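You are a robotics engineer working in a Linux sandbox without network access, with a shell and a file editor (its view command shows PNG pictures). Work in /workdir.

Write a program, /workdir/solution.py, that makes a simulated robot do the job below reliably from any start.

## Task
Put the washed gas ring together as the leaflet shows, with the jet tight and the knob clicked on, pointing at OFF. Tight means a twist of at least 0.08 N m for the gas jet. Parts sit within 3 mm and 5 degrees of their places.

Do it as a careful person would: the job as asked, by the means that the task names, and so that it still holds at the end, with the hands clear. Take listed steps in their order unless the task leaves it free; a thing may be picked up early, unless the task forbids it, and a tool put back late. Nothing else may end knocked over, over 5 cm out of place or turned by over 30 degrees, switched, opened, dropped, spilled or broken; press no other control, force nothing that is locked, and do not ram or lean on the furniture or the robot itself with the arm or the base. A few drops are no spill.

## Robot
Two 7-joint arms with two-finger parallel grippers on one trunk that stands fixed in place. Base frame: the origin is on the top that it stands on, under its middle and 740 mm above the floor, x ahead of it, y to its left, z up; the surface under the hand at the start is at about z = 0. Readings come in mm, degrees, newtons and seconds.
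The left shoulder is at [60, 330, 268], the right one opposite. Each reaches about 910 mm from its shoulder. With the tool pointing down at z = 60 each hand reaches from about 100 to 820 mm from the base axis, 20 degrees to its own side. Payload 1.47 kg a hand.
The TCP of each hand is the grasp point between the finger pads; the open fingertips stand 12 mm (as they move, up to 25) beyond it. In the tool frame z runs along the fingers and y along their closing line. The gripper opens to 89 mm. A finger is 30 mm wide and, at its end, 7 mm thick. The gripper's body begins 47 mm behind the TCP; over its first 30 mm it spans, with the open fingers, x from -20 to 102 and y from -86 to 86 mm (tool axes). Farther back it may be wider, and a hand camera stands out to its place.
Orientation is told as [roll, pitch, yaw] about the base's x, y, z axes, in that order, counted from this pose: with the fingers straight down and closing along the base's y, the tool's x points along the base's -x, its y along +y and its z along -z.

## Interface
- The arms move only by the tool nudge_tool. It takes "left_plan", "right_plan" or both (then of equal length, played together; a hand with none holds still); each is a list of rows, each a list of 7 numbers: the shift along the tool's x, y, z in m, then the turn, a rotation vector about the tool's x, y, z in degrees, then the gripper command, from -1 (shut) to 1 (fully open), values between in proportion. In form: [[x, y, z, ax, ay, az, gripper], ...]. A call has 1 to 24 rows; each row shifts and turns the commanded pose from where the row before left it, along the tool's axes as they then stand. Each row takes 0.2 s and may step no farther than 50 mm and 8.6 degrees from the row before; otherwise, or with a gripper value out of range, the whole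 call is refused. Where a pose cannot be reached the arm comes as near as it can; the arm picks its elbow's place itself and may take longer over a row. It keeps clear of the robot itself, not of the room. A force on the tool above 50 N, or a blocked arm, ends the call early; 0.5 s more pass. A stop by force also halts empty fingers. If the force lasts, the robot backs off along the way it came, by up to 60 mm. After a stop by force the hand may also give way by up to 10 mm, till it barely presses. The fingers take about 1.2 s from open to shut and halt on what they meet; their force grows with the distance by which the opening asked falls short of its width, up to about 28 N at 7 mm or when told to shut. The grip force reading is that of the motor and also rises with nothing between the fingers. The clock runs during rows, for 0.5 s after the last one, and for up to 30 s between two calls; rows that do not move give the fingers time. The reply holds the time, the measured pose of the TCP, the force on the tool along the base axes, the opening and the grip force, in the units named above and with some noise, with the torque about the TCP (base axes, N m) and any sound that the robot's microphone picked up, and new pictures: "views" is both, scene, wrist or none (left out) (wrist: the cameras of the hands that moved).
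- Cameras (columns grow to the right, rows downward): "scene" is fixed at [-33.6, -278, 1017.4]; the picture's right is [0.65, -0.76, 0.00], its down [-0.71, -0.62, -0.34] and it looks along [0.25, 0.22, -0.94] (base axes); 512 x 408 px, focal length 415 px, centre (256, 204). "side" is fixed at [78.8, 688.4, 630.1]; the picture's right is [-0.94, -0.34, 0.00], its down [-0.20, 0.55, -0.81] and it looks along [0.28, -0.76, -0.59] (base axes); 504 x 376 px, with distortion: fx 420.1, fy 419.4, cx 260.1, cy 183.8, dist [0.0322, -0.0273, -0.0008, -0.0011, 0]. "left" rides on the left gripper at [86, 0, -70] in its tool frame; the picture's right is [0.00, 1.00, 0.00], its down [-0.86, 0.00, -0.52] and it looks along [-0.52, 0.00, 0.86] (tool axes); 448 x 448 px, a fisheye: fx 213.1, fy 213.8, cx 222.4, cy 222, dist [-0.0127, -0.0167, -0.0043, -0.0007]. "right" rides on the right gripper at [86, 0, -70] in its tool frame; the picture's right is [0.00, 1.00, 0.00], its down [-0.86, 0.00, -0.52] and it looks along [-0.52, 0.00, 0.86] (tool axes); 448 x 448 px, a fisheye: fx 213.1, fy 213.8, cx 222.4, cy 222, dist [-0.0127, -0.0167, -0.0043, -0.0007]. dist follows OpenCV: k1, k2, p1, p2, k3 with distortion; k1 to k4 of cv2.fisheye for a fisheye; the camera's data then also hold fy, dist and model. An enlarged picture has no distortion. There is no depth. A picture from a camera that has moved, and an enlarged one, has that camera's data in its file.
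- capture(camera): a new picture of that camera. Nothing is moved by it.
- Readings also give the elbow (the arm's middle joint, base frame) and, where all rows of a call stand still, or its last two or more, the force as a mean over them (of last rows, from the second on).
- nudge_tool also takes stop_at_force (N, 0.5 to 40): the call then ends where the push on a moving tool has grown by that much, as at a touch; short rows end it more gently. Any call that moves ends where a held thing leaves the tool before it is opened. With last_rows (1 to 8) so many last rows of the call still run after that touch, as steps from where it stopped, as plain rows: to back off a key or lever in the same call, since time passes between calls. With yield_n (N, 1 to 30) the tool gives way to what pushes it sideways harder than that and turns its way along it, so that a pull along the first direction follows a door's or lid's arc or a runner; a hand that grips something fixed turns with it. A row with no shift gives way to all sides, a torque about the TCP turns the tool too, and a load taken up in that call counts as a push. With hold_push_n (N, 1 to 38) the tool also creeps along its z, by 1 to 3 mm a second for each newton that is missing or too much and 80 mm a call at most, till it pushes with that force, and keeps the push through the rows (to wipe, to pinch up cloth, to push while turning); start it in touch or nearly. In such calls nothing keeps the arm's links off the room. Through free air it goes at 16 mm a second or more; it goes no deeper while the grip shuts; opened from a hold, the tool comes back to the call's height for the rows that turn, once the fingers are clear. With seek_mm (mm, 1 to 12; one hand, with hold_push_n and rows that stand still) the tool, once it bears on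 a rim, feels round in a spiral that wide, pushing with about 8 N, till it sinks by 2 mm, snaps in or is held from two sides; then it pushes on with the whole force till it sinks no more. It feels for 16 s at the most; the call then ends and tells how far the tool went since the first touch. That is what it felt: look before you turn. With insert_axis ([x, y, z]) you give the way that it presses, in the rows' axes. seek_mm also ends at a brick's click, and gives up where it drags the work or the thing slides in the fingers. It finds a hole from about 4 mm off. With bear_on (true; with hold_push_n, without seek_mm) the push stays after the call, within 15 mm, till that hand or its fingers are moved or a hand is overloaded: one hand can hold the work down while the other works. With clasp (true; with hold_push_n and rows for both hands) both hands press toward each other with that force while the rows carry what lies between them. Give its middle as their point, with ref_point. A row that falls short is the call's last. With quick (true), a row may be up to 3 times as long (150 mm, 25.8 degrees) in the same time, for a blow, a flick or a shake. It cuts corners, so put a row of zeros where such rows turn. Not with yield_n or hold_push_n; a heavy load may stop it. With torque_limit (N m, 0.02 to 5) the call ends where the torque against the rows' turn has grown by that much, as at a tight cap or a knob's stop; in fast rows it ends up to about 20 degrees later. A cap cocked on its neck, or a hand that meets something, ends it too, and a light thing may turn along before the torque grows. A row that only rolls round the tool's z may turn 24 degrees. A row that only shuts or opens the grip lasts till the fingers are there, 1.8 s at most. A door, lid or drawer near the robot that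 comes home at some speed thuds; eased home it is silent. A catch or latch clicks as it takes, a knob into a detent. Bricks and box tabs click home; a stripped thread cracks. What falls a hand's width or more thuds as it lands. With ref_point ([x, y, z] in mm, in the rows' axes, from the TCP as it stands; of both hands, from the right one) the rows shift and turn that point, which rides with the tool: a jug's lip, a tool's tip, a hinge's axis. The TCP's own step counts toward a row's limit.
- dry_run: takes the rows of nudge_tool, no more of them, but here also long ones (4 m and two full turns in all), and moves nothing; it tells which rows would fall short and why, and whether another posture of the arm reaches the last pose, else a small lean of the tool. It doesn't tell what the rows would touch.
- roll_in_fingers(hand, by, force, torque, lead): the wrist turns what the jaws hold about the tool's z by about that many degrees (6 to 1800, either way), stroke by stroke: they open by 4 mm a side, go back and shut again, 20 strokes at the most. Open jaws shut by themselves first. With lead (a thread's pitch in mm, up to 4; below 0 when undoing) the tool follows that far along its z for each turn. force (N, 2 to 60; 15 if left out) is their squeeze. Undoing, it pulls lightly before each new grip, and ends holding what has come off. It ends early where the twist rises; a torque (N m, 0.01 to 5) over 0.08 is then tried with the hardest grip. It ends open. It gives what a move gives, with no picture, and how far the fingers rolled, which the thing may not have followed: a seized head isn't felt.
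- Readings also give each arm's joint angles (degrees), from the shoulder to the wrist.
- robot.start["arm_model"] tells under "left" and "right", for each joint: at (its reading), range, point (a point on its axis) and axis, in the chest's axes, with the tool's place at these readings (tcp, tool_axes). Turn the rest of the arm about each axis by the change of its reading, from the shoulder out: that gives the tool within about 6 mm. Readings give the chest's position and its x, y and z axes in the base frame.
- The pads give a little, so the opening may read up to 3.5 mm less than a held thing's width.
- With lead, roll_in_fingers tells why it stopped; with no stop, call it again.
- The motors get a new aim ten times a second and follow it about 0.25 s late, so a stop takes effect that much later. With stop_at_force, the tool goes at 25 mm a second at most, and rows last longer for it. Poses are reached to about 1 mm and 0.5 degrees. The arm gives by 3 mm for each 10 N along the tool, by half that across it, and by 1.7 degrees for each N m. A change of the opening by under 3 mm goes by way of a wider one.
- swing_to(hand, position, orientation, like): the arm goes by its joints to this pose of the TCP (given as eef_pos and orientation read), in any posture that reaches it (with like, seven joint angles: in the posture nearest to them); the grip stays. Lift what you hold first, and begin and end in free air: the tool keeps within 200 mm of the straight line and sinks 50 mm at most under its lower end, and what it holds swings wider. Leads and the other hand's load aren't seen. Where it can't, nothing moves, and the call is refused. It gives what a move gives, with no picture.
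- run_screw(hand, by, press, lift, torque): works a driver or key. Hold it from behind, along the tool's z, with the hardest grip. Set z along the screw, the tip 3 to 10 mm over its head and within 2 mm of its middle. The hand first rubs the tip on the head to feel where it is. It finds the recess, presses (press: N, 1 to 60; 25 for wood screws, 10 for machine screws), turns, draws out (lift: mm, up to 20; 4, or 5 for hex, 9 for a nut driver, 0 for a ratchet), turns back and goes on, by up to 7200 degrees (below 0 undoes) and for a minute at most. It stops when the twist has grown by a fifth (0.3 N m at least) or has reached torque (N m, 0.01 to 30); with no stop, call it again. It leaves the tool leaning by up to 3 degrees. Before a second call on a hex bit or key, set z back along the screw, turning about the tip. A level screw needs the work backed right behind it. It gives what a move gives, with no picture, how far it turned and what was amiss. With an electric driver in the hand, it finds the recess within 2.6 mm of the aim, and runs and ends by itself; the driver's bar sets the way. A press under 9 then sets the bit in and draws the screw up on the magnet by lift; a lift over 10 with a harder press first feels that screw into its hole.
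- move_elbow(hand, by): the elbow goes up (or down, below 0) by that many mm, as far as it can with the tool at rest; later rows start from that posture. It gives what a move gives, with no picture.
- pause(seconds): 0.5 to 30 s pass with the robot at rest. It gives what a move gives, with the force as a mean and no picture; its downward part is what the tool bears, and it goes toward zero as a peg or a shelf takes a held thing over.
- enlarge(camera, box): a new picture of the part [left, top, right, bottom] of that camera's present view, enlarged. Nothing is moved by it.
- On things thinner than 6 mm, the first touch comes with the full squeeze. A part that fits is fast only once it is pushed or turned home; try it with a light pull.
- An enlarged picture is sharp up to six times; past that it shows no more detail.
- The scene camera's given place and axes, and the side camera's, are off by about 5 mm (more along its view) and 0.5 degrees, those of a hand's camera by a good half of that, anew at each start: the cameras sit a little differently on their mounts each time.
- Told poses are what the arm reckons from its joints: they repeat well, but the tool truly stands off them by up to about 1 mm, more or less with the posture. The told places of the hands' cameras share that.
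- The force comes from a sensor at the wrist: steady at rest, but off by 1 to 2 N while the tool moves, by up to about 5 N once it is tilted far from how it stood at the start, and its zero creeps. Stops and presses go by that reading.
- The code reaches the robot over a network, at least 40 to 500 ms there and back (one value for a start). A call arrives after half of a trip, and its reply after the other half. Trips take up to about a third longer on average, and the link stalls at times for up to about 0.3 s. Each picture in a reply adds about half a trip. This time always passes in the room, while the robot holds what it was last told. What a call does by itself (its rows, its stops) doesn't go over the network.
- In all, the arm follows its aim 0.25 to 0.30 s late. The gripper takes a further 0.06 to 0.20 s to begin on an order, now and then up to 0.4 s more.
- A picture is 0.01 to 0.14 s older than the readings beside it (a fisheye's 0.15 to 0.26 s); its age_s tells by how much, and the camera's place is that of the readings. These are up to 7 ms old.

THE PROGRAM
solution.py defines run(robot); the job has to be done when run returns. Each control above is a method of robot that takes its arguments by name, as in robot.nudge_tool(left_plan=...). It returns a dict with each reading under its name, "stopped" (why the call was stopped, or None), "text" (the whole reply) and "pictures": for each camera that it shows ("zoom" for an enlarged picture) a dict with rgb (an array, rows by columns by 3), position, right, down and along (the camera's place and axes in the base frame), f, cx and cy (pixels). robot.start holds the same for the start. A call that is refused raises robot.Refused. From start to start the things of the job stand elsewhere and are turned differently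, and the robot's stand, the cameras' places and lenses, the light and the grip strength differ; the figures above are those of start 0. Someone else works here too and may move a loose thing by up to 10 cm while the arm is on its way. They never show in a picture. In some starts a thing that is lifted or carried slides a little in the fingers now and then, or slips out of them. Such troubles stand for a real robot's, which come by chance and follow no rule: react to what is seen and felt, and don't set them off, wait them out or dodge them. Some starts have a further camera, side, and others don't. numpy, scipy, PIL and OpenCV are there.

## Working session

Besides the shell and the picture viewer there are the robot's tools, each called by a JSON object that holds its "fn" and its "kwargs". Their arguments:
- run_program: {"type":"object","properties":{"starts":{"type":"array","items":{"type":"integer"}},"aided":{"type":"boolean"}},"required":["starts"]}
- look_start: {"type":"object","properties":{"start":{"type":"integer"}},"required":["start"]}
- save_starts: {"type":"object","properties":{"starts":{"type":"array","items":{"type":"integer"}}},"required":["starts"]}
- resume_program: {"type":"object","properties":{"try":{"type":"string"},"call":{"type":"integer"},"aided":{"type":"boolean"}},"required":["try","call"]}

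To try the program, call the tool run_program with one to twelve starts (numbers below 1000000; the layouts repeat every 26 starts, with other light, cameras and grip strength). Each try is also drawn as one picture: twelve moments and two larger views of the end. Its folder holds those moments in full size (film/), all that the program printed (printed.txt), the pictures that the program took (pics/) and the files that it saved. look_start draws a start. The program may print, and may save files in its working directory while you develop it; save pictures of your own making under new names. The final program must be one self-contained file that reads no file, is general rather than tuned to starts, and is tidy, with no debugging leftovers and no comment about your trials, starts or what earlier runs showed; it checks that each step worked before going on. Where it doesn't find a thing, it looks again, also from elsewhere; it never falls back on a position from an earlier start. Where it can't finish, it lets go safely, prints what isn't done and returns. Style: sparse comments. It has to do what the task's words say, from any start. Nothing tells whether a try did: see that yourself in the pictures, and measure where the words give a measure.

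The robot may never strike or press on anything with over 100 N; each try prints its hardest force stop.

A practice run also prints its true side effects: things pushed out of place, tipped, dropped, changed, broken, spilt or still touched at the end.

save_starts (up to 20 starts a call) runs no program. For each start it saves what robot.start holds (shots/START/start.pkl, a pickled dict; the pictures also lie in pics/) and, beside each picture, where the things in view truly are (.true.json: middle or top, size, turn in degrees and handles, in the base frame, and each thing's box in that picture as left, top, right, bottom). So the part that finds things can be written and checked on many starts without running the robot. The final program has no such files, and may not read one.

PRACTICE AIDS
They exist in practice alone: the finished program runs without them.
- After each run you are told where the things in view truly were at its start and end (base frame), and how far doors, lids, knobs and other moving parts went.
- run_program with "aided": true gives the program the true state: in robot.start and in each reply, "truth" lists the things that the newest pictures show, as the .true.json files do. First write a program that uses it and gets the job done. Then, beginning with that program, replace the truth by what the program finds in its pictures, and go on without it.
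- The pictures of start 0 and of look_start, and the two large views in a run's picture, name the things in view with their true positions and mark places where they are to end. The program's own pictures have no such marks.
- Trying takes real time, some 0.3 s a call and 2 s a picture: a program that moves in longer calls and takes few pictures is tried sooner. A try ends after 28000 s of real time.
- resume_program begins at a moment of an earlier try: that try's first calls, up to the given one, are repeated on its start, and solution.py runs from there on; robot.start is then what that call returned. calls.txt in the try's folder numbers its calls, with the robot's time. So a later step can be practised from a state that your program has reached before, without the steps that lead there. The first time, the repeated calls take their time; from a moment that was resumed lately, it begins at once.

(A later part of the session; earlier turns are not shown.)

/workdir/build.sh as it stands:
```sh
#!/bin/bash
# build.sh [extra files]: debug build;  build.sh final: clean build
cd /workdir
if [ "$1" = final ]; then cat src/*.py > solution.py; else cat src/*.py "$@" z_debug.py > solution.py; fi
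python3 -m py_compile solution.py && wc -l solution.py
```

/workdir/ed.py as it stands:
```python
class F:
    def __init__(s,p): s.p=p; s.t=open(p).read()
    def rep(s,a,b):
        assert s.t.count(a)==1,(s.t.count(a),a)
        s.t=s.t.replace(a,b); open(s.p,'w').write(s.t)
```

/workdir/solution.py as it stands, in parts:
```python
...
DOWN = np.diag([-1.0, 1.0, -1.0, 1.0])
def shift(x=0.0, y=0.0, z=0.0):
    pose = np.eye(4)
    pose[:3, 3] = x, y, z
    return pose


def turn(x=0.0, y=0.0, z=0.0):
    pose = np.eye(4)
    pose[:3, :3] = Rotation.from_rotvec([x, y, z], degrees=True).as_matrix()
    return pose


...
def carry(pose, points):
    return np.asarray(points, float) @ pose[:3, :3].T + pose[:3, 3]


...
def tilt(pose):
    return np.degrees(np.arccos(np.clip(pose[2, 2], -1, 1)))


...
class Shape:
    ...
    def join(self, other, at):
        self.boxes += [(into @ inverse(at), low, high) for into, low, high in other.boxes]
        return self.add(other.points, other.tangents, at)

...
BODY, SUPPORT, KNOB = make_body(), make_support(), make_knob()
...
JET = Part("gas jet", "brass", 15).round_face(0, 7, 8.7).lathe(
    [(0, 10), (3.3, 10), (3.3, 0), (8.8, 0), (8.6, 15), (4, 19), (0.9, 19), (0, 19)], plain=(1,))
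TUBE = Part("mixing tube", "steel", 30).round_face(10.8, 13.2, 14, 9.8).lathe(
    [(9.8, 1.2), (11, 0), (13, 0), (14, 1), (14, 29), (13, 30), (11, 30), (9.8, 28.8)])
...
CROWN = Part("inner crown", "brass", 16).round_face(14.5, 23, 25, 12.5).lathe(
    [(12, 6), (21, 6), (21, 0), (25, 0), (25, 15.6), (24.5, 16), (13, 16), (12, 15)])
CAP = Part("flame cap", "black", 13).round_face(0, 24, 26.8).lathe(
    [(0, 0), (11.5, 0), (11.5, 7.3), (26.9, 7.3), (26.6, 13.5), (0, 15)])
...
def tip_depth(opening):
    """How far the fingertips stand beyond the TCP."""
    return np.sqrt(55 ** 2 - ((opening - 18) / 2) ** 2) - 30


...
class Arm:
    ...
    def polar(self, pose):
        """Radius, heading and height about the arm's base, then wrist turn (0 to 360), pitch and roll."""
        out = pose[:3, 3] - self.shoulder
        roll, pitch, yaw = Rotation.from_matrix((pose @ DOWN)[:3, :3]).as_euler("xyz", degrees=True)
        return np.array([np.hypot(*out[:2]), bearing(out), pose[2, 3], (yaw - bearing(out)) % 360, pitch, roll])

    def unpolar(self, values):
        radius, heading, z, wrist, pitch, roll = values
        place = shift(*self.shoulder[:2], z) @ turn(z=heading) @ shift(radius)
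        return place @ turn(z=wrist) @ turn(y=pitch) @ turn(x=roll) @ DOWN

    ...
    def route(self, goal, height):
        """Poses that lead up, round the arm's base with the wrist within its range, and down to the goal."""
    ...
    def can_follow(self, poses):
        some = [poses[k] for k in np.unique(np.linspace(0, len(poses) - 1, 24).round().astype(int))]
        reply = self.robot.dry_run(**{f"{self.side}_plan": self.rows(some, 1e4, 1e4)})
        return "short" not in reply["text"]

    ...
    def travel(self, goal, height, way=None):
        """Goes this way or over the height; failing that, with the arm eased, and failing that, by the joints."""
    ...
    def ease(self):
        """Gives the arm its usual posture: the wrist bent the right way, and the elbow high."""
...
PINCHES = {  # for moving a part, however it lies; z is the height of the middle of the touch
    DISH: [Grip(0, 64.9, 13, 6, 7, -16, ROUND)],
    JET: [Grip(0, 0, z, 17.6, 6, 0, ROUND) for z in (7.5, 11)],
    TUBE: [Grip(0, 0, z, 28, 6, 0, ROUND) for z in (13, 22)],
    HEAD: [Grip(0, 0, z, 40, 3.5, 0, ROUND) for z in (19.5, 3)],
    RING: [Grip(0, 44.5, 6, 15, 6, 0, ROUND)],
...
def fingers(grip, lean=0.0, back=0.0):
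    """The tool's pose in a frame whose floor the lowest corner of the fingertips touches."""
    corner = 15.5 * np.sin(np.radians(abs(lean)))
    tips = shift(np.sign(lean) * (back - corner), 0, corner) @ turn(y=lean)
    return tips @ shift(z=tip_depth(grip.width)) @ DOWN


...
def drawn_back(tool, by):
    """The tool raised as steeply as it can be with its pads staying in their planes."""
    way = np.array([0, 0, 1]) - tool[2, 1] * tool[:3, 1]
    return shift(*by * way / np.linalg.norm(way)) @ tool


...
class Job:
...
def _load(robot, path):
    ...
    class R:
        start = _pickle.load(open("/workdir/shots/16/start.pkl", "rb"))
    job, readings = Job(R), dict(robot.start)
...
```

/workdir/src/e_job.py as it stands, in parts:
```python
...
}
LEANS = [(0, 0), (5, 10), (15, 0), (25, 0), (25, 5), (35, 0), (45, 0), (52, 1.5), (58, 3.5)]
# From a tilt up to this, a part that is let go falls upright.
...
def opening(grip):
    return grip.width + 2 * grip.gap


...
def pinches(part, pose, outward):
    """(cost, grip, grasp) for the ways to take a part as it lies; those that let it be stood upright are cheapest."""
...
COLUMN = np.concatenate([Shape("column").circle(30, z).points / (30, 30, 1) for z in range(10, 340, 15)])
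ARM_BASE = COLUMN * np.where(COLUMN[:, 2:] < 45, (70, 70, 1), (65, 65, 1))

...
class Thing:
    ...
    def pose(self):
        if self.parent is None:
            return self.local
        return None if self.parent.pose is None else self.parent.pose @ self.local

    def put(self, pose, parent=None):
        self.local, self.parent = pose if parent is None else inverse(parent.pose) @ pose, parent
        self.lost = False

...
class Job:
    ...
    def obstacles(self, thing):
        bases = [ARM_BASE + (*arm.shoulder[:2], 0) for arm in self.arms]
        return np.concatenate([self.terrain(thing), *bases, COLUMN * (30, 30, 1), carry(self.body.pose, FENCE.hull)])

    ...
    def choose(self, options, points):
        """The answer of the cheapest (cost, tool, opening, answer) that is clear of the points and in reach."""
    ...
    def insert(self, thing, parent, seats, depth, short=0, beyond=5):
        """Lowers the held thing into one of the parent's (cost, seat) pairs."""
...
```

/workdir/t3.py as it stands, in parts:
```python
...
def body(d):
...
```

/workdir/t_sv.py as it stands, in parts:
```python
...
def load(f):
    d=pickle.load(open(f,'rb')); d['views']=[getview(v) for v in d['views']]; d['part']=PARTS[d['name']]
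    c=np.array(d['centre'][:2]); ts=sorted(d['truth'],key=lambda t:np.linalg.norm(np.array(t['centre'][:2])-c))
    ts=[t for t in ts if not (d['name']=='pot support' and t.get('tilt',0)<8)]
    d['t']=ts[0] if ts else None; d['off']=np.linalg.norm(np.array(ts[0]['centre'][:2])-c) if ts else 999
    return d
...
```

```bash
cd /workdir && for r in 318 322; do echo "=== $r"; awk '/> fit_part gas jet/{p=1} p' runs/046_start$r/log.txt | grep -v "aim:\|FIT\|choose" | sed 's/  */ /g; s/right hand would fall short://; s/(1 is at the shoulder)//; s/another posture of the arm reaches the last pose/AP/; s/right hand out of reach, approached as far as the arm can/OOR/' | cut -c1-190 | head -48; done
```

```text
=== 318
[ 50 110.7] > fit_part gas jet
[ 50 110.7] > search .
[ 50 110.7] < search = None
[ 51 110.7] move_elbow r 0 {'hand': 'right', 'by': 300} [ 481. -393. 129.2] [ -16.5 -0.1 -104.8] F [0.2 0.4 0. ] T [-0.07 0.02 0.03] w 12.9 E 545 | OOR: row 1
[ 51 112.4] > take gas jet[ 162.06 -331.66 0. 0. 0. -0. ] .
[ 51 112.4] < take gas jet[ 162.06 -331.66 0. 0. 0. -0. ] = False
[ 51 112.4] > bring_out gas jet[ 162.06 -331.66 0. 0. 0. -0. ]
[ 52 112.4] move_elbow r 0 {'hand': 'right', 'by': 300} [ 481. -393. 129.2] [ -16.5 -0.1 -104.8] F [0. 0.1 0.1] T [-0.02 -0.01 0.01] w 12.9 E 545 | OOR: row 1
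[ 52 113.6] > take gas jet[ 162.06 -331.66 0. 0. 0. -0. ] .
[ 53 113.6] dry_run right  row 5, 6 (row 5: the arm would meet the robot's body; short by 21.0 mm and 0.0 degrees; AP)
[ 54 113.6] dry_run right  row 5, 6 (row 5: the arm would meet the robot's body; short by 21.0 mm and 0.0 degrees; no clear posture reaches the last pose from here)
[ 55 113.6] dry_run right  row 5, 6 (row 5: the arm would meet the robot's body; short by 20.0 mm and 0.0 degrees; no clear posture reaches the last pose from here)
[ 56 113.6] dry_run right  row 7, 8 (row 7: the arm would meet the robot's body; short by 20.0 mm and 0.0 degrees; no clear posture reaches the last pose from here)
[ 57 113.6] dry_run right  row 8, 9 (row 8: the arm would meet the robot's body; short by 24.0 mm and 0.0 degrees; no clear posture reaches the last pose from here)
[ 58 113.6] dry_run right  row 5, 6 (row 5: the arm would meet the robot's body; short by 20.0 mm and 0.0 degrees; AP)
[ 59 113.6] dry_run right  row 8, 9 (row 8: the arm would meet the robot's body; short by 20.0 mm and 0.0 degrees; AP)
[ 60 113.6] dry_run right  row 5, 6 (row 5: the arm would meet the robot's body; short by 20.0 mm and 0.0 degrees; AP)
[ 61 113.6] dry_run right  row 6, 7 (row 6: the arm would meet the robot's body; short by 16.0 mm and 0.0 degrees; no clear posture reaches the last pose from here; it does with the tool tur
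[ 62 113.6] dry_run right  row 8, 9 (row 8: the arm would meet the robot's body; short by 20.0 mm and 0.0 degrees; AP)
[ 63 113.6] dry_run right  row 5, 6 (row 5: the arm would meet the robot's body; short by 19.0 mm and 0.0 degrees; AP)
[ 64 113.6] dry_run right  row 5, 6 (row 5: the arm would meet the robot's body; short by 28.0 mm and 0.0 degrees; no clear posture reaches the last pose from here; it does with the tool tur
[ 65 113.6] dry_run right  row 8, 9 (row 8: the arm would meet the robot's body; short by 19.0 mm and 0.0 degrees; AP)
[ 66 113.6] dry_run right  row 7, 8 (row 7: the arm would meet the robot's body; short by 21.0 mm and 0.0 degrees; no clear posture reaches the last pose from here; it does with the tool tur
[ 67 113.6] dry_run right  row 5, 6 (row 5: the arm would meet the robot's body; short by 21.0 mm and 0.0 degrees; no clear posture reaches the last pose from here; it does with the tool tur
[ 68 113.6] dry_run right  row 8, 9 (row 8: the arm would meet the robot's body; short by 15.0 mm and 0.0 degrees; no clear posture reaches the last pose from here)
[ 69 113.6] dry_run right  row 8, 9 (row 8: the arm would meet the robot's body; short by 37.0 mm and 0.0 degrees; no clear posture reaches the last pose from here; it does with the tool tur
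[ 70 113.6] dry_run right  row 8, 9 (row 8: the arm would meet the robot's body; short by 17.0 mm and 0.0 degrees; AP)
[ 71 113.6] dry_run right  row 5, 6 (row 5: the arm would meet the robot's body; short by 13.0 mm and 0.0 degrees; no clear posture reaches the last pose from here; it does with the tool tur
[ 72 113.6] dry_run right  row 5, 6 (row 5: the arm would meet the robot's body; short by 12.0 mm and 0.0 degrees; no clear posture reaches the last pose from here; it does with the tool tur
[ 73 113.6] dry_run right  row 8, 9 (row 8: the arm would meet the robot's body; short by 11.0 mm and 0.0 degrees; no clear posture reaches the last pose from here; it does with the tool tur
[ 74 113.6] dry_run right  row 5, 6 (row 5: the arm would meet the robot's body; short by 15.0 mm and 0.0 degrees; no clear posture reaches the last pose from here)
[ 75 113.6] dry_run right  row 5, 6 (row 5: the arm would meet the robot's body; short by 20.0 mm and 0.0 degrees; no clear posture reaches the last pose from here)
[ 76 113.6] dry_run right  row 8, 9 (row 8: the arm would meet the robot's body; short by 15.0 mm and 0.0 degrees; no clear posture reaches the last pose from here)
[ 76 113.6] < take gas jet[ 162.06 -331.66 0. 0. 0. -0. ] = False
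[ 77 113.6] move_elbow r 0 {'hand': 'right', 'by': 300} [ 481. -393. 129.2] [ -16.5 -0.1 -104.8] F [0.3 0.2 0.3] T [-0.04 0.03 0.02] w 12.9 E 545 | OOR: row 1
[ 78 126.0] nudge_tool r 24 [ 25.9 -718.4 339.4] [ -0.1 0. 168.3] F [-0.2 0.4 0.1] T [-0.05 -0.03 0.01] w 12.9 E 559 | 
[ 79 131.6] move_elbow l 0 {'hand': 'left', 'by': 300} [374.3 593.3 340.4] [ 0. 0. 81.1] F [0.1 0.2 0. ] T [-0.02 0.01 0. ] w 88.8 E 563 | left hand out of reach, approached as far as the ar
[ 79 132.7] > calibrate
[ 80 132.7] nudge_tool l 24 [ 367.7 -190.6 283.2] [ 0. 0.2 -9.4] F [ 0.6 0.2 -0.3] T [-0.01 0.09 -0.01] w 88.8 E 504 | 
[ 81 138.4] nudge_tool l 6 [ 338.1 -223.5 170.1] [ -0.1 0.2 -13.3] F [ 0. 0.2 -0.3] T [-0.03 0. 0. ] w 88.8 E 486 | 
[ 83 140.5] nudge_tool l 13 [ 311.5 -236.6 170.9] [-0.2 0. 48.9] F [ 0.2 0.1 -0.3] T [-0.02 0.02 -0.01] w 88.8 E 488 | 
[ 85 144.4] nudge_tool l 15 [ 339. -223.6 170.7] [ 0. 0. 116.9] F [ 0.1 0. -0.3] T [-0.01 0.01 0. ] w 88.8 E 488 | 
[ 87 148.8] nudge_tool l 13 [ 311.1 -237.1 171.1] [ 0.1 -0.1 179. ] F [0. 0.2 0.3] T [-0.03 0. 0. ] w 88.8 E 487 | 
[ 89 152.9] nudge_tool l 15 [ 338.4 -223.6 170.3] [ 0.2 -0.1 -113.3] F [ 0.1 0.4 -0.1] T [-0.06 0.01 0. ] w 88.8 E 484 | 
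[ 91 157.3] move_elbow l 0 {'hand': 'left', 'by': 300} [ 338.2 -223.8 170.6] [ 0.2 -0.1 -113.3] F [ 0.1 -0.2 -0.1] T [ 0.03 0. -0.01] w 88.8 E 488 | left hand out of reach, approached as far
[ 91 164.8] < calibrate = None
[ 91 164.8] > take gas jet[ 162.06 -331.66 0. 0. 0. -0. ] .
[ 92 164.8] dry_run left left hand would fall short: row 3, 4, 5, 6 (row 3: the arm would meet the other arm; short by 32.0 mm and 11.0 degrees; no clear posture reaches the last pose from h
=== 322
[ 50 114.8] > fit_part gas jet
[ 50 114.8] > search .
[ 50 114.8] < search = None
[ 51 114.8] move_elbow r 0 {'hand': 'right', 'by': 300} [ 482.8 -374. 128.1] [-16.5 0. -90.1] F [0.5 0.5 0.6] T [-0.08 0.06 0.03] w 12.9 E 545 | OOR: row 1
[ 51 116.6] > take gas jet[ 158.48 -317.55 0. 0. 0. -0. ] .
[ 51 116.6] < take gas jet[ 158.48 -317.55 0. 0. 0. -0. ] = False
[ 51 116.6] > bring_out gas jet[ 158.48 -317.55 0. 0. 0. -0. ]
[ 52 116.6] move_elbow r 0 {'hand': 'right', 'by': 300} [ 482.8 -374. 128.1] [-16.5 0. -90.1] F [0.4 0.2 0.3] T [-0.03 0.06 0.01] w 12.9 E 545 | OOR: row 1
[ 52 117.8] > take gas jet[ 158.48 -317.55 0. 0. 0. -0. ] .
[ 53 117.8] dry_run right  row 6, 7 (row 6: the arm would meet the robot's body; short by 21.0 mm and 0.0 degrees; AP)
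[ 54 117.8] dry_run right  row 6, 7 (row 6: the arm would meet the robot's body; short by 21.0 mm and 0.0 degrees; AP)
[ 55 117.8] dry_run right  row 5, 6 (row 5: the arm would meet the robot's body; short by 20.0 mm and 0.0 degrees; AP)
[ 56 117.8] dry_run right  row 6, 7 (row 6: the arm would meet the robot's body; short by 21.0 mm and 0.0 degrees; AP)
[ 57 117.8] dry_run right  row 5, 6 (row 5: the arm would meet the robot's body; short by 23.0 mm and 0.0 degrees; AP)
[ 58 117.8] dry_run right  row 6, 7 (row 6: the arm would meet the robot's body; short by 17.0 mm and 0.0 degrees; no clear posture reaches the last pose from here; it does with the tool tur
[ 59 117.8] dry_run right  row 5, 6 (row 5: the arm would meet the robot's body; short by 24.0 mm and 0.0 degrees; no clear posture reaches the last pose from here)
[ 60 117.8] dry_run right  row 9, 10 (row 9: the arm would meet the robot's body; short by 22.0 mm and 0.0 degrees; AP)
[ 61 117.8] dry_run right  row 5, 6 (row 5: the arm would meet the robot's body; short by 19.0 mm and 0.0 degrees; no clear posture reaches the last pose from here)
[ 62 117.8] dry_run right  row 5, 6 (row 5: the arm would meet the robot's body; short by 23.0 mm and 0.0 degrees; AP)
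[ 63 117.8] dry_run right  row 5, 6 (row 5: the arm would meet the robot's body; short by 23.0 mm and 0.0 degrees; no clear posture reaches the last pose from here; it does with the tool tur
[ 64 117.8] dry_run right  row 5, 6 (row 5: the arm would meet the robot's body; short by 24.0 mm and 0.0 degrees; AP)
[ 65 117.8] dry_run right  row 8, 9 (row 8: the arm would meet the robot's body; short by 18.0 mm and 0.0 degrees; AP)
[ 66 117.8] dry_run right  row 8, 9 (row 8: the arm would meet the robot's body; short by 21.0 mm and 0.0 degrees; no clear posture reaches the last pose from here)
[ 67 117.8] dry_run right  row 5, 6 (row 5: the arm would meet the robot's body; short by 19.0 mm and 0.0 degrees; no clear posture reaches the last pose from here)
[ 68 117.8] dry_run right  row 8, 9 (row 8: the arm would meet the robot's body; short by 24.0 mm and 0.0 degrees; no clear posture reaches the last pose from here)
[ 69 117.8] dry_run right  row 9, 10 (row 9: the arm would meet the robot's body; short by 14.0 mm and 0.0 degrees; no clear posture reaches the last pose from here)
[ 70 117.8] dry_run right  row 8, 9 (row 8: the arm would meet the robot's body; short by 19.0 mm and 0.0 degrees; AP)
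[ 71 117.8] dry_run right  row 8, 9 (row 8: the arm would meet the robot's body; short by 12.0 mm and 0.0 degrees; no clear posture reaches the last pose from here; it does with the tool tur
[ 72 117.8] dry_run right  row 8, 9 (row 8: the arm would meet the robot's body; short by 18.0 mm and 0.0 degrees; no clear posture reaches the last pose from here)
[ 73 117.8] dry_run right  row 8, 9 (row 8: the arm would meet the robot's body; short by 15.0 mm and 0.0 degrees; AP)
[ 74 117.8] dry_run right  row 9, 10 (row 9: the arm would meet the robot's body; short by 11.0 mm and 0.0 degrees; no clear posture reaches the last pose from here; it does with the tool tu
[ 75 117.8] dry_run right  row 6, 7 (row 6: the arm would meet the robot's body; short by 13.0 mm and 0.0 degrees; no clear posture reaches the last pose from here)
[ 76 117.8] dry_run right  row 5, 6 (row 5: the arm would meet the robot's body; short by 21.0 mm and 0.0 degrees; no clear posture reaches the last pose from here; it does with the tool tur
[ 77 117.8] dry_run right  row 8, 9 (row 8: the arm would meet the robot's body; short by 24.0 mm and 0.0 degrees; no clear posture reaches the last pose from here; it does with the tool tur
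[ 77 117.8] < take gas jet[ 158.48 -317.55 0. 0. 0. -0. ] = False
[ 78 117.8] move_elbow r 0 {'hand': 'right', 'by': 300} [ 482.8 -374. 128.1] [-16.5 0. -90.1] F [0.6 0.1 0.6] T [-0.02 0.07 0.01] w 12.9 E 545 | OOR: row 1
[ 79 132.3] nudge_tool r 24 [ 26.5 -718.3 339.4] [ 0. 0.2 177.7] F [0.2 0. 0.1] T [0. 0.03 0. ] w 12.9 E 559 | 
[ 80 138.1] move_elbow l 0 {'hand': 'left', 'by': 300} [373.7 593. 339.6] [-0.1 0.1 88.7] F [0.3 0.1 0.1] T [-0.02 0.04 0. ] w 88.9 E 561 | left hand out of reach, approached as far as the a
[ 80 139.3] > calibrate
[ 81 139.3] nudge_tool l 24 [ 367.7 -191.7 283. ] [ 0. -0.2 -9.2] F [0.7 0.4 0.3] T [-0.07 0.1 0. ] w 88.9 E 506 | 
[ 82 145.0] nudge_tool l 6 [ 338.2 -224.2 170.3] [ -0.1 -0.2 -13.1] F [ 0.2 0.3 -0.1] T [-0.05 0.04 -0.01] w 88.9 E 488 | 
[ 84 147.1] nudge_tool l 13 [ 310.6 -236.7 170.3] [ 0. 0. 48.8] F [0.3 0.5 0.1] T [-0.08 0.06 0.01] w 88.9 E 489 | 
[ 86 151.2] nudge_tool l 15 [ 339.1 -224. 170.6] [ 0.1 0. 116.7] F [0.2 0.3 0.1] T [-0.06 0.05 0.01] w 88.9 E 487 | 
[ 88 155.7] nudge_tool l 13 [ 310.8 -237.2 170.3] [ 0. 0.1 178.9] F [ 0.3 0.3 -0.1] T [-0.05 0.05 -0.01] w 88.9 E 485 | 
[ 90 159.7] nudge_tool l 15 [ 339.2 -223.9 171.2] [ 0.1 -0.1 -113.2] F [0.2 0.4 0. ] T [-0.05 0.06 0.01] w 88.9 E 477 | 
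[ 92 164.3] move_elbow l 0 {'hand': 'left', 'by': 300} [ 338.8 -224. 171. ] [ 0.1 -0.1 -113.2] F [ 0.2 0.1 -0.1] T [-0.02 0.05 0.01] w 88.9 E 484 | left hand out of reach, approached as far 
[ 92 171.9] < calibrate = None
[ 92 171.9] > take gas jet[ 158.48 -317.55 0. 0. 0. -0. ] .
```

```bash
cd /workdir && for r in 046_start326 046_start316 046_start319 046_start337 030_start136 032_start166; do echo "=== $r"; awk '/> bring_out/{p=1} /TOOK/{if(p){print; exit}} p' runs/$r/log.txt | grep "bring_out\|dry_run\|nudge\|TOOK" | sed 's/  */ /g; s/right hand would fall short://; s/(1 is at the shoulder)//; s/another posture of the arm reaches the last pose/AP/; s/the arm would meet the robot.s body/BODY/' | cut -c1-130 | awk '/dry_run/{n++; if(n>2) next} {print} END{print n" refusals"}'; done; grep -m3 "it does with" runs/046_start318/log.txt | cut -c100-400
```

```text
=== 046_start326
[133 255.4] > bring_out gas jet[ 68.36 122.91 9.06 48.6 76.88 -22.17]
[136 256.5] nudge_tool r 19 [ 83.2 109.9 86.1] [ 2.4 -25. 132.4] F [ 0.1 -0.3 0.3] T [0.03 0. 0. ] w 29.9 E 557 | 
[139 263.4] nudge_tool r 3 {'stop_at_force': 10} [ 83.8 109.6 52.1] [ 2.3 -24.6 132.3] F [ 0.2 -0.5 0.1] T [ 0.07 0.03 -0.01] w 29
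[141 266.5] nudge_tool r 2 [ 83.2 110.2 52.1] [ 2.3 -24.6 132.3] F [ 0.3 -0.3 0.2] T [0.05 0.04 0. ] w 29.9 E 548 | 
[142 268.1] nudge_tool r 9 {'stop_at_force': 8} [ 82.9 109.1 31.6] [ 2.3 -24.6 132.3] F [ 0.2 -0.2 0.1] T [0.03 0.02 0. ] w 29.9 E
[143 270.6] nudge_tool r 1 [ 83.2 109.3 33. ] [ 2.2 -24.6 131.9] F [ 0.2 -1.3 3. ] T [ 0.05 0.03 -0.01] w 16.9 E 542 | 
[144 272.1] nudge_tool r 3 [ 83.1 108.2 37.8] [ 2.3 -24.6 131.8] F [ 0.3 -0.4 0.3] T [0.04 0.03 0. ] w 0.0 E 544 | stopped in row 
[144 273.5] ! TROUBLE in bring_out the right arm was stopped (stopped in row 3 (right hand): the held thing left the tool; the com
[145 273.5] nudge_tool r 1 [ 83. 108.2 37.8] [ 2.3 -24.6 131.8] F [ 0.3 -0.5 0.2] T [0.05 0.04 0. ] w 29.9 E 544 | 
[146 275.0] nudge_tool r 3 [ 84.4 108.4 67.2] [ 2.3 -24.6 131.8] F [ 0.3 -0.3 -0.2] T [ 0.05 0.05 -0.01] w 29.9 E 553 | 
[149 277.4] nudge_tool r 17 [155.4 114.6 250.3] [ 0. -0.2 179.6] F [ 0.5 -0.4 0. ] T [0.05 0.07 0. ] w 88.9 E 564 | 
[151 281.8] dry_run right  row 4, 5 (row 4: the arm would meet the other arm; short by 7.0 mm and 1.0 degrees; no clear posture re
[152 281.8] dry_run right  row 5, 6 (row 5: the arm would meet the other arm; short by 30.0 mm and 3.0 degrees; no clear posture r
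[156 281.8] nudge_tool r 9 [230.9 24.7 249.8] [ 0.1 0.1 149.7] F [ 0.2 -0.3 0.1] T [0.05 0.02 0. ] w 88.9 E 563 | 
[159 285.8] nudge_tool r 13 [231.7 204.5 249.6] [ 0.2 0. -150.4] F [ 0.4 -0.6 -0.2] T [0.08 0.06 0. ] w 88.9 E 532 | 
[161 295.8] > bring_out gas jet[ 66.46 132.46 8.79 49.25 73.5 -24.35]
[164 296.9] nudge_tool r 19 [ 81.4 118.6 86.1] [ -2.3 25. -50.5] F [ 0.1 -0.4 0.2] T [ 0.06 0.01 -0.02] w 29.2 E 556 | 
[167 303.7] nudge_tool r 3 {'stop_at_force': 10} [ 81.1 117.8 52.7] [ -2.3 25. -50.5] F [ 0.3 -0.3 0. ] T [0.03 0.06 0. ] w 29.2 E
[169 306.9] nudge_tool r 2 [ 80.4 118.6 52.8] [ -2.3 25.5 -50.5] F [ 0.3 -0.4 -0.4] T [0.08 0.06 0. ] w 29.2 E 547 | 
[170 308.4] nudge_tool r 9 {'stop_at_force': 8} [ 80.1 118.4 31. ] [ -2.4 25.5 -50.6] F [ 0.3 -0.5 -0.1] T [0.06 0.06 0. ] w 29.2 
[171 311.0] nudge_tool r 1 [ 80. 118.2 31.3] [ -2.3 25.5 -50.9] F [ 0.2 -0.4 0. ] T [ 0.06 0.03 -0.01] w 17.6 E 538 | 
[172 312.5] nudge_tool r 3 [ 80.1 118. 41.4] [ -2.3 25.5 -50.9] F [ 0.3 -0.4 -0.4] T [0.06 0.06 0. ] w 17.6 E 543 | 
[173 313.9] TOOK gas jet w 17.6 z 11 tool tilt 26 part tilt 88
4 refusals
=== 046_start316
[ 92 268.4] > bring_out mixing tube[ 95.66 -233.43 0. 0. 0. 0. ]
[ 95 269.3] nudge_tool r 19 [ 97.3 -229.8 98. ] [ 0. -35.2 -109.8] F [-0.4 -0.2 -0.5] T [-0.01 -0.02 0.04] w 40.4 E 541 | 
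[ 98 276.0] nudge_tool r 3 {'stop_at_force': 10} [ 96.2 -226.6 63.6] [ 0. -35.1 -109.8] F [-0.3 -0.3 -0.5] T [ 0. -0.03 0.03] w 40
[100 278.6] nudge_tool r 2 [ 96.2 -226.6 63.6] [ 0. -35.1 -109.8] F [-0.4 -0.2 -0.4] T [-0.01 -0.02 0.04] w 40.4 E 555 | 
[101 279.9] nudge_tool r 9 {'stop_at_force': 8} [ 96.2 -227. 42.7] [ -0.1 -35.2 -109.8] F [-0.3 0. -0.4] T [-0.03 -0.01 0.02] w 40
[102 282.2] nudge_tool r 1 [ 96.2 -227.1 42.7] [ 0. -35.2 -109.8] F [-0.4 -0.1 -0.5] T [-0.05 -0.02 0.03] w 27.6 E 561 | 
[103 283.6] nudge_tool r 2 [ 96.2 -226.5 52.7] [ 0. -35.1 -109.8] F [-0.5 0. -0.7] T [-0.03 -0.05 0.05] w 27.6 E 558 | 
[104 284.6] TOOK mixing tube w 28 z 22 tool tilt 35 part tilt 0
 refusals
=== 046_start319
[173 382.4] > bring_out inner crown[ 173.55 -352.1 0. 0. 0. 0. ]
[176 383.5] nudge_tool r 16 [ 174.8 -353.9 82.5] [ -0.2 -25.1 139.2] F [-0.1 -0.2 0.1] T [-0.04 0.02 -0.02] w 59.8 E 516 | 
[178 389.8] dry_run right  row 1 (row 1: BODY; short by 51.0 mm and 0.0 degrees; AP)
[179 389.8] dry_run right  row 1, 2 (row 1: BODY; short by 3.0 mm and 0.0 degrees; AP)
[197 389.8] nudge_tool r 24 [ 256. -370.8 157.6] [ -1.1 25. -81.8] F [-0.1 -0.8 -0.1] T [ 0.05 -0.01 -0.02] w 59.8 E 410 | 
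[198 401.4] nudge_tool r 13 [ 173.5 -354.1 84.1] [ -0.3 45.1 -26.3] F [-0.2 -0.7 -0.2] T [ 0. 0.06 -0.1 ] w 59.8 E 412 | 
[201 404.8] nudge_tool r 3 {'stop_at_force': 10} [ 173.8 -353.4 46.5] [ -0.3 45.1 -26.3] F [ 0. -0.4 -0.1] T [-0.04 0.07 -0.06] w 
[203 408.2] nudge_tool r 2 [ 173.8 -353.3 46.6] [ -0.3 45.1 -26.3] F [-0.1 -0.4 -0.1] T [-0.04 0.06 -0.08] w 59.8 E 409 | 
[204 410.0] nudge_tool r 7 {'stop_at_force': 8} [ 173.5 -353.1 29.7] [ -0.3 45.1 -26.3] F [ 0.1 -0.5 -0.2] T [-0.03 0.1 -0.07] w 5
[205 412.1] nudge_tool r 1 [ 173.5 -353. 29.8] [ -0.2 45.1 -26.2] F [-0.1 -0.4 0.1] T [-0.05 0.07 -0.05] w 49.3 E 406 | 
[206 414.0] nudge_tool r 2 [ 173.3 -352.9 39.6] [ -0.2 45.1 -26.2] F [-0.1 -0.4 -1.3] T [-0.04 0.07 -0.07] w 49.3 E 410 | 
[207 415.1] TOOK inner crown w 50 z 8 tool tilt 45 part tilt 0
18 refusals
=== 046_start337
[ 70 120.4] > bring_out gas jet[ 142.64 -264.98 0. 0. 0. 0. ]
[ 73 121.3] nudge_tool r 16 [ 146.4 -261.7 86.8] [ 0.1 -35.3 -142.1] F [ 0.3 -0.1 0.3] T [ 0.06 0.06 -0.02] w 29.9 E 535 | 
[ 76 127.2] nudge_tool r 3 {'stop_at_force': 10} [ 147.4 -262.6 53.4] [ 0.1 -35.2 -142.1] F [ 0.2 0. -0.1] T [ 0.02 0.07 -0.01] w 
[ 78 129.9] nudge_tool r 2 [ 147.4 -262.6 53.4] [ 0.1 -35.2 -142.1] F [ 0.2 0.1 -0.1] T [0. 0.09 0. ] w 29.9 E 549 | 
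[ 79 131.1] nudge_tool r 9 {'stop_at_force': 8} [ 147.3 -262.4 31.5] [ 0.1 -35.2 -142. ] F [0.5 0. 0.2] T [ 0.04 0.1 -0.03] w 29.9
[ 80 133.5] nudge_tool r 1 [ 147.1 -262.5 31.4] [ 0.1 -35.2 -142.1] F [ 0.5 -0.3 0.3] T [ 0.05 0.09 -0.04] w 17.7 E 558 | 
[ 81 134.9] nudge_tool r 2 [ 146.8 -262.5 41.6] [ 0.1 -35.1 -142. ] F [ 0.2 0.1 -0.1] T [ 0.02 0.06 -0.01] w 17.7 E 555 | 
[ 82 135.9] TOOK gas jet w 17.6 z 11 tool tilt 35 part tilt 0
 refusals
=== 030_start136
[ 51 108.0] > bring_out gas jet[ 163.51 -330.42 0. 0. 0. -0. ]
[ 54 109.0] nudge_tool r 21 [ 173.2 -330.8 85.2] [ -0.1 -15. 179.7] F [ 0.2 -0.1 -0.1] T [0.03 0.04 0.01] w 30.0 E 432 | 
[ 57 119.5] nudge_tool r 3 [ 173.9 -329.5 51.9] [ -0.1 -15. 179.8] F [ 0.1 0.1 -0.3] T [-0.01 0.04 0.01] w 30.0 E 370 | 
[ 59 121.4] nudge_tool r 2 [ 173.9 -329.5 51.9] [ 0. -14.9 179.8] F [ 0.1 -0.1 -0.3] T [0.01 0.03 0.01] w 30.0 E 370 | 
[ 60 122.8] nudge_tool r 9 {'stop_at_force': 8} [ 173.4 -330.1 30.1] [ 0. -15. 179.8] F [ 0.1 0. -0.1] T [0.01 0.03 0.01] w 30.0 E
[ 61 125.3] nudge_tool r 1 [ 173.4 -330.1 30. ] [ 0. -15. 179.8] F [-0.1 0.3 0. ] T [-0.03 -0.01 0.02] w 17.9 E 345 | 
[ 62 126.5] nudge_tool r 3 [ 173.5 -329.9 40.1] [ 0. -15. 179.8] F [ 0. 0. -0.3] T [0. 0.02 0.01] w 17.9 E 339 | 
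[ 63 127.8] TOOK gas jet w 17.6 z 11 tool tilt 15 part tilt 1
 refusals
=== 032_start166
[ 70 124.4] > bring_out gas jet[ 156.19 -321.06 0. -0. 0. 0. ]
[ 72 125.4] dry_run right  row 6 (row 6: BODY; short by 6.0 mm and 0.0 degrees; AP)
[ 74 125.4] nudge_tool r 11 [ 166.6 -320. 91.8] [ 0.1 -14.9 -174.7] F [ 0.1 0.2 -0.3] T [-0.03 0.02 0.02] w 30.0 E 405 | 
[ 77 132.5] nudge_tool r 3 [ 168.6 -317.3 51.6] [ -0.1 -15. -174.6] F [ 0.2 0. -0.3] T [0.01 0.03 0. ] w 30.0 E 324 | 
[ 79 134.0] nudge_tool r 2 [ 168.9 -318.2 51.8] [ 0. -15. -174.7] F [ 0.3 0. -0.4] T [0. 0.04 0.01] w 30.0 E 325 | 
[ 80 135.1] nudge_tool r 7 {'stop_at_force': 8} [ 169.1 -318.3 36.3] [ 0. -15. -174.7] F [ 0.3 0.1 -0.4] T [-0.01 0.06 0.01] w 30.
[ 81 137.1] nudge_tool r 1 [ 171.2 -319. 40.9] [ 0.1 -15. -174.9] F [ 1.6 -1.7 15.7] T [-0.08 0.18 0.03] w 0.0 E 293 | 
[ 81 138.5] ! TROUBLE in bring_out the fingers missed the gas jet
[ 82 138.5] nudge_tool r 1 [ 171.4 -319.1 41.2] [ 0.1 -15. -174.9] F [ 0.3 0.1 -0.3] T [-0.01 0.04 0.01] w 30.0 E 294 | 
[ 83 140.2] nudge_tool r 2 [ 169.1 -317.8 66.7] [ 0.1 -14.9 -174.9] F [ 0.4 0.3 -0.3] T [-0.04 0.07 0.01] w 30.0 E 280 | 
[ 86 142.3] nudge_tool r 14 [ 271.1 -384.5 249.7] [ 0.1 0. 150.3] F [ 0.4 0.1 -0.4] T [-0.01 0.05 -0.01] w 88.8 E 389 | 
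[ 88 147.6] > bring_out gas jet[ 157.34 -320.77 -0. 0. 0. 0. ]
[ 91 148.7] nudge_tool r 13 [ 168.1 -320. 84.8] [ -0.2 -15. -174.3] F [ 0.2 0.1 -0.3] T [-0.01 0.03 -0.01] w 29.6 E 384 | 
[ 94 156.5] nudge_tool r 3 [ 167.9 -319.2 52.3] [ -0.2 -14.9 -174.4] F [ 0.1 0. -0.3] T [0. 0. 0.] w 29.6 E 317 | 
[ 96 158.0] nudge_tool r 2 [ 167.8 -319.3 52.2] [ -0.1 -14.9 -174.4] F [ 0.2 0.1 -0.4] T [-0.01 0.03 0. ] w 29.6 E 308 | 
[ 97 159.1] nudge_tool r 9 {'stop_at_force': 8} [ 167.1 -319.7 30.3] [ -0.1 -15. -174.4] F [ 0.2 0.1 -0.4] T [-0.01 0.03 0.01] w 2
[ 98 161.9] nudge_tool r 1 [ 167.1 -319.7 30.4] [ 0. -15. -174.4] F [ 0.2 0. -0.2] T [0. 0.03 0. ] w 17.6 E 236 | 
[ 99 163.3] nudge_tool r 2 [ 166.8 -319.5 40.3] [ -0.1 -15. -174.4] F [ 0.4 0.2 -0.5] T [-0.02 0.05 0.01] w 17.6 E 234 | 
[100 164.3] TOOK gas jet w 17.6 z 11 tool tilt 15 part tilt 1
1 refusals
robot's body; short by 16.0 mm and 0.0 degrees; no clear posture reaches the last pose from here; it does with the tool turned by [-12.0, -5.0, 8.0] degrees abou
robot's body; short by 28.0 mm and 0.0 degrees; no clear posture reaches the last pose from here; it does with the tool turned by [-7.0, 12.0, 6.0] degrees about
robot's body; short by 21.0 mm and 0.0 degrees; no clear posture reaches the last pose from here; it does with the tool turned by [-7.0, 12.0, 6.0] degrees about
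```

```bash
cd /workdir && cat > probe.py <<'E'

def run(robot):
    job = Job(robot)
    arm = job.arms[0]
    arm.asked = 30
    arm.travel(arm.unpolar([300, 0, 200, 180, 0, 0]), 250)
    arm.ease()
    grip = PINCHES[JET][0]
    out = []
    for heading in (-110, -80, -50, -25, 0, 15, 30, 50, 70, 97):
        res = []
        for lean, skew in ((15, 0), (20, 0), (25, 0), (35, 0), (45, 0), (35, -30), (35, 30), (45, 75)):
            def tool(r):
                return shift(*arm.shoulder[:2], 2) @ turn(z=heading) @ shift(r) @ turn(z=skew) @ fingers(grip, lean) @ turn(z=180)
            def ok(r):
                return arm.can_follow([*arm.route(drawn_back(tool(r), 55), 140), tool(r)])
            lo, hi = 70, 134
            for _ in range(5):
                mid = (lo + hi) / 2
                lo, hi = (lo, mid) if ok(mid) else (mid, hi)
            res.append(f"{lean}/{skew}: {hi:.0f}")
        out.append(f"heading {heading}: " + "  ".join(res))
    open("probe.txt", "w").write("\n".join(out))
E
cat src/*.py probe.py > solution.py
```

```text
(no output)
```

{"fn": "run_program", "kwargs": {"starts": [1124], "aided": true}}

```text
start 1124: the program ran to its end; ended at 28 s after 403 calls; force stops 0; side effects: none; picture: runs/047_start1124/film.png
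truly, at the start (base frame, mm): spill dish middle [422.0, -135.0, 10.0], turned -97.0 degrees; mixing tube middle [265.0, -220.0, 15.0], turned 151.0 degrees; burner head middle [457.0, -564.0, 12.0], turned -85.0 degrees; flame ring middle [243.0, -75.0, 6.0], turned -179.0 degrees; ring cover middle [310.0, -567.0, 7.0], turned -97.0 degrees; inner crown middle [187.0, -443.0, 8.0], turned -147.0 degrees; flame cap middle [87.0, -594.0, 8.0], turned 127.0 degrees; pot support middle [274.0, -689.0, 47.0], turned -87.0 degrees; pot support middle [320.0, -687.0, 47.0], turned -87.0 degrees; pot support middle [366.0, -685.0, 47.0], turned -87.0 degrees; pot support middle [412.0, -682.0, 47.0], turned -87.0 degrees; gas jet middle [164.0, -330.0, 10.0], turned -76.0 degrees; gas knob middle [158.0, -259.0, 13.0], turned 76.0 degrees; foil-wrapped potato middle [343.0, 54.0, 24.0], turned 12.0 degrees; top nut middle [130.0, -837.0, 9.0], turned -90.0 degrees; potato rack middle [508.0, 97.0, 28.0], turned -90.0 degrees
truly, at the end (base frame, mm): spill dish middle [422.0, -135.0, 10.0], turned -97.0 degrees; mixing tube middle [265.0, -220.0, 15.0], turned 151.0 degrees; burner head middle [457.0, -564.0, 12.0], turned -85.0 degrees; flame ring middle [243.0, -75.0, 6.0], turned -179.0 degrees; ring cover middle [310.0, -567.0, 7.0], turned -97.0 degrees; inner crown middle [187.0, -443.0, 8.0], turned -147.0 degrees; flame cap middle [87.0, -594.0, 8.0], turned 127.0 degrees; pot support middle [274.0, -689.0, 47.0], turned -87.0 degrees; pot support middle [320.0, -687.0, 47.0], turned -87.0 degrees; pot support middle [366.0, -685.0, 47.0], turned -87.0 degrees; pot support middle [412.0, -682.0, 47.0], turned -87.0 degrees; gas jet middle [164.0, -330.0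, 10.0], turned -76.0 degrees; gas knob middle [158.0, -259.0, 13.0], turned 76.0 degrees; gas ring body middle [402.0, -375.0, 38.0], turned -90.0 degrees; foil-wrapped potato middle [343.0, 54.0, 24.0], turned 12.0 degrees; leaflet middle [634.0, -375.0, 133.0], turned -90.0 degrees
```

```bash
cd /workdir && cp clean_043.py solution.py; cat runs/047*/probe.txt
```

```text
heading -110: 15/0: 104  20/0: 96  25/0: 96  35/0: 96  45/0: 98  35/-30: 102  35/30: 96  45/75: 108
heading -80: 15/0: 104  20/0: 92  25/0: 92  35/0: 92  45/0: 92  35/-30: 96  35/30: 100  45/75: 118
heading -50: 15/0: 104  20/0: 98  25/0: 100  35/0: 100  45/0: 100  35/-30: 104  35/30: 108  45/75: 124
heading -25: 15/0: 106  20/0: 102  25/0: 104  35/0: 104  45/0: 104  35/-30: 112  35/30: 114  45/75: 124
heading 0: 15/0: 108  20/0: 104  25/0: 104  35/0: 104  45/0: 104  35/-30: 114  35/30: 114  45/75: 120
heading 15: 15/0: 110  20/0: 104  25/0: 104  35/0: 106  45/0: 106  35/-30: 114  35/30: 112  45/75: 116
heading 30: 15/0: 110  20/0: 102  25/0: 104  35/0: 104  45/0: 104  35/-30: 112  35/30: 110  45/75: 114
heading 50: 15/0: 110  20/0: 98  25/0: 100  35/0: 100  45/0: 100  35/-30: 108  35/30: 104  45/75: 108
heading 70: 15/0: 110  20/0: 94  25/0: 94  35/0: 96  45/0: 96  35/-30: 102  35/30: 98  45/75: 134
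heading 97: 15/0: 110  20/0: 92  25/0: 94  35/0: 94  45/0: 94  35/-30: 94  35/30: 100  45/75: 134
```

```bash
cd /workdir && python3 - <<'E'
import sys; sys.path.insert(0,'/workdir')
from ed import F
F('src/e_job.py').rep("np.where(COLUMN[:, 2:] < 45, (70, 70, 1), (65, 65, 1))","np.where(COLUMN[:, 2:] < 90, (86, 75, 1), (65, 65, 1))")
F('src/e_job.py').rep("(15, 0), (25, 0), (25, 5), (35, 0)","(15, 0), (20, 7), (20, 12), (25, 0), (35, 0)")
E
./build.sh final && cat > /tmp/t.py <<'E'
import sys,pickle; sys.path.insert(0,'/workdir')
from solution import *
class R: start=pickle.load(open('/workdir/shots/16/start.pkl','rb'))
job=Job(R); job.body.put(shift(412,-375,0)); arm=job.arm
for part in (CAP,CROWN,JET,TUBE,KNOB):
  th=[t for t in job.things if t.part is part][0]
  for h,r in ((0,112),(0,104),(5,98),(0,94),(-45,100),(60,98),(97,105),(97,92)):
    th.put(shift(*arm.shoulder[:2])@turn(z=h)@shift(r))
    seen=[]
    def cf(poses):
        t=poses[-1]; p=arm.polar(t)
        w=[opening(g) for g in PINCHES[part]][0]
        pts=carry(t,[(x,y,tip_depth(w)) for x in(-15.5,15.5) for y in(-w/2,w/2)])-arm.shoulder
        d=np.hypot(np.maximum(abs(pts[:,0])-12,0),pts[:,1]).min()-73
        seen.append(f"[r{p[0]:.0f} z{p[2]:.0f} wr{p[3]:.0f} t{tilt(t@DOWN):.0f} m{d:.0f}]"); return len(seen)>2
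    arm.can_follow=cf
    job.choose([(c,th.pose@gr,opening(g),0) for c,g,gr in pinches(part,th.pose,th.middle-arm.shoulder)],job.obstacles(th))
    print(part.name,h,r,*seen)
  th.local=None
E
python3 /tmp/t.py; grep -n "TROUBLE" runs/046_start322/log.txt | cut -c1-150 | head -12
```

```text
1650 solution.py
flame cap 0 112 [r122 z27 wr220 t20 m1]
flame cap 0 104
flame cap 5 98 [r106 z27 wr208 t20 m-9]
flame cap 0 94
flame cap -45 100 [r104 z28 wr180 t35 m2] [r109 z27 wr180 t20 m10] [r103 z30 wr180 t25 m3]
flame cap 60 98 [r102 z28 wr180 t35 m2] [r101 z30 wr180 t25 m2] [r107 z27 wr180 t20 m10]
flame cap 97 105 [r114 z27 wr166 t20 m15] [r118 z27 wr153 t20 m12] [r118 z27 wr207 t20 m9]
flame cap 97 92 [r101 z27 wr180 t20 m8] [r106 z27 wr167 t20 m7] [r106 z27 wr193 t20 m4]
inner crown 0 112
inner crown 0 104
inner crown 5 98
inner crown 0 94
inner crown -45 100 [r104 z28 wr180 t35 m1] [r109 z28 wr180 t20 m9] [r109 z28 wr166 t20 m7]
inner crown 60 98 [r102 z28 wr180 t35 m1] [r107 z28 wr180 t20 m9] [r101 z30 wr180 t25 m2]
inner crown 97 105 [r114 z28 wr166 t20 m15] [r113 z28 wr152 t20 m8] [r113 z28 wr208 t20 m5]
inner crown 97 92 [r101 z28 wr180 t20 m7] [r95 z28 wr180 t25 m-0] [r101 z28 wr166 t20 m2]
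gas jet 0 112 [r123 z31 wr220 t20 m11] [r115 z33 wr224 t25 m2] [r118 z33 wr55 t58 m6]
gas jet 0 104
gas jet 5 98
gas jet 0 94 [r104 z33 wr180 t20 m-2]
gas jet -45 100 [r115 z31 wr180 t20 m11] [r115 z31 wr167 t20 m10] [r113 z31 wr154 t20 m6]
gas jet 60 98 [r113 z31 wr180 t20 m11] [r113 z31 wr193 t20 m11] [r113 z31 wr167 t20 m8]
gas jet 97 105 [r115 z31 wr166 t20 m17] [r110 z31 wr151 t35 m6] [r114 z31 wr153 t20 m14]
gas jet 97 92 [r102 z31 wr180 t20 m5] [r107 z31 wr167 t20 m9] [r107 z31 wr193 t20 m6]
mixing tube 0 112 [r122 z42 wr180 t20 m17] [r122 z42 wr194 t20 m11] [r125 z42 wr207 t20 m12]
mixing tube 0 104 [r114 z42 wr180 t20 m9] [r119 z42 wr193 t20 m8] [r117 z42 wr154 t20 m4]
mixing tube 5 98 [r113 z42 wr180 t20 m8] [r113 z42 wr193 t20 m3] [r113 z42 wr167 t20 m2]
mixing tube 0 94 [r109 z42 wr180 t20 m4] [r104 z35 wr180 t20 m-1]
mixing tube -45 100 [r115 z33 wr180 t20 m12] [r115 z42 wr180 t20 m12] [r115 z33 wr167 t20 m10]
mixing tube 60 98 [r108 z33 wr180 t20 m7] [r108 z42 wr180 t20 m7] [r103 z44 wr180 t35 m-1]
mixing tube 97 105 [r115 z33 wr166 t20 m16] [r115 z42 wr166 t20 m16] [r114 z33 wr153 t20 m12]
mixing tube 97 92 [r102 z33 wr180 t20 m5] [r102 z42 wr180 t20 m5] [r107 z33 wr167 t20 m8]
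gas knob 0 112 [r122 z41 wr180 t20 m18]
gas knob 0 104 [r114 z41 wr180 t20 m10]
gas knob 5 98 [r113 z39 wr180 t20 m9]
gas knob 0 94 [r109 z39 wr180 t20 m5]
gas knob -45 100 [r115 z39 wr180 t20 m12] [r105 z43 wr180 t35 m-1] [r105 z30 wr180 t35 m-1]
gas knob 60 98 [r108 z39 wr180 t20 m8] [r103 z43 wr180 t35 m-0] [r103 z30 wr180 t35 m-1]
gas knob 97 105 [r109 z30 wr151 t35 m3] [r108 z30 wr151 t25 m4] [r108 z30 wr209 t25 m2]
gas knob 97 92 [r102 z39 wr180 t20 m6] [r96 z30 wr180 t25 m-2]
251:[120  198.1] ! TROUBLE in bring_out cannot reach the gas jet
354:[181  253.3] ! TROUBLE in bring_out cannot reach the gas jet
423:[222  310.2] ! TROUBLE in swing the right arm cannot reach its aim
424:[222  310.2] ! TROUBLE in take the right arm cannot reach its aim
425:[222  310.2] ! TROUBLE in bring_out the right arm cannot reach its aim
464:[239  337.6] ! TROUBLE in take the right arm was stopped (stopped in row 24 (right hand): the arm was blocked (arm near the robot's body); the com
465:[239  337.6] ! TROUBLE in bring_out the right arm was stopped (stopped in row 24 (right hand): the arm was blocked (arm near the robot's body); th
508:[260  366.8] ! TROUBLE in take the right arm was stopped (stopped in row 24 (right hand): the arm was blocked (arm near the robot's body); the com
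509:[260  366.8] ! TROUBLE in bring_out the right arm was stopped (stopped in row 24 (right hand): the arm was blocked (arm near the robot's body); th
571:[294  418.3] ! TROUBLE in swing the right arm cannot reach its aim
572:[294  418.3] ! TROUBLE in take the right arm cannot reach its aim
573:[294  418.3] ! TROUBLE in bring_out the right arm cannot reach its aim
```

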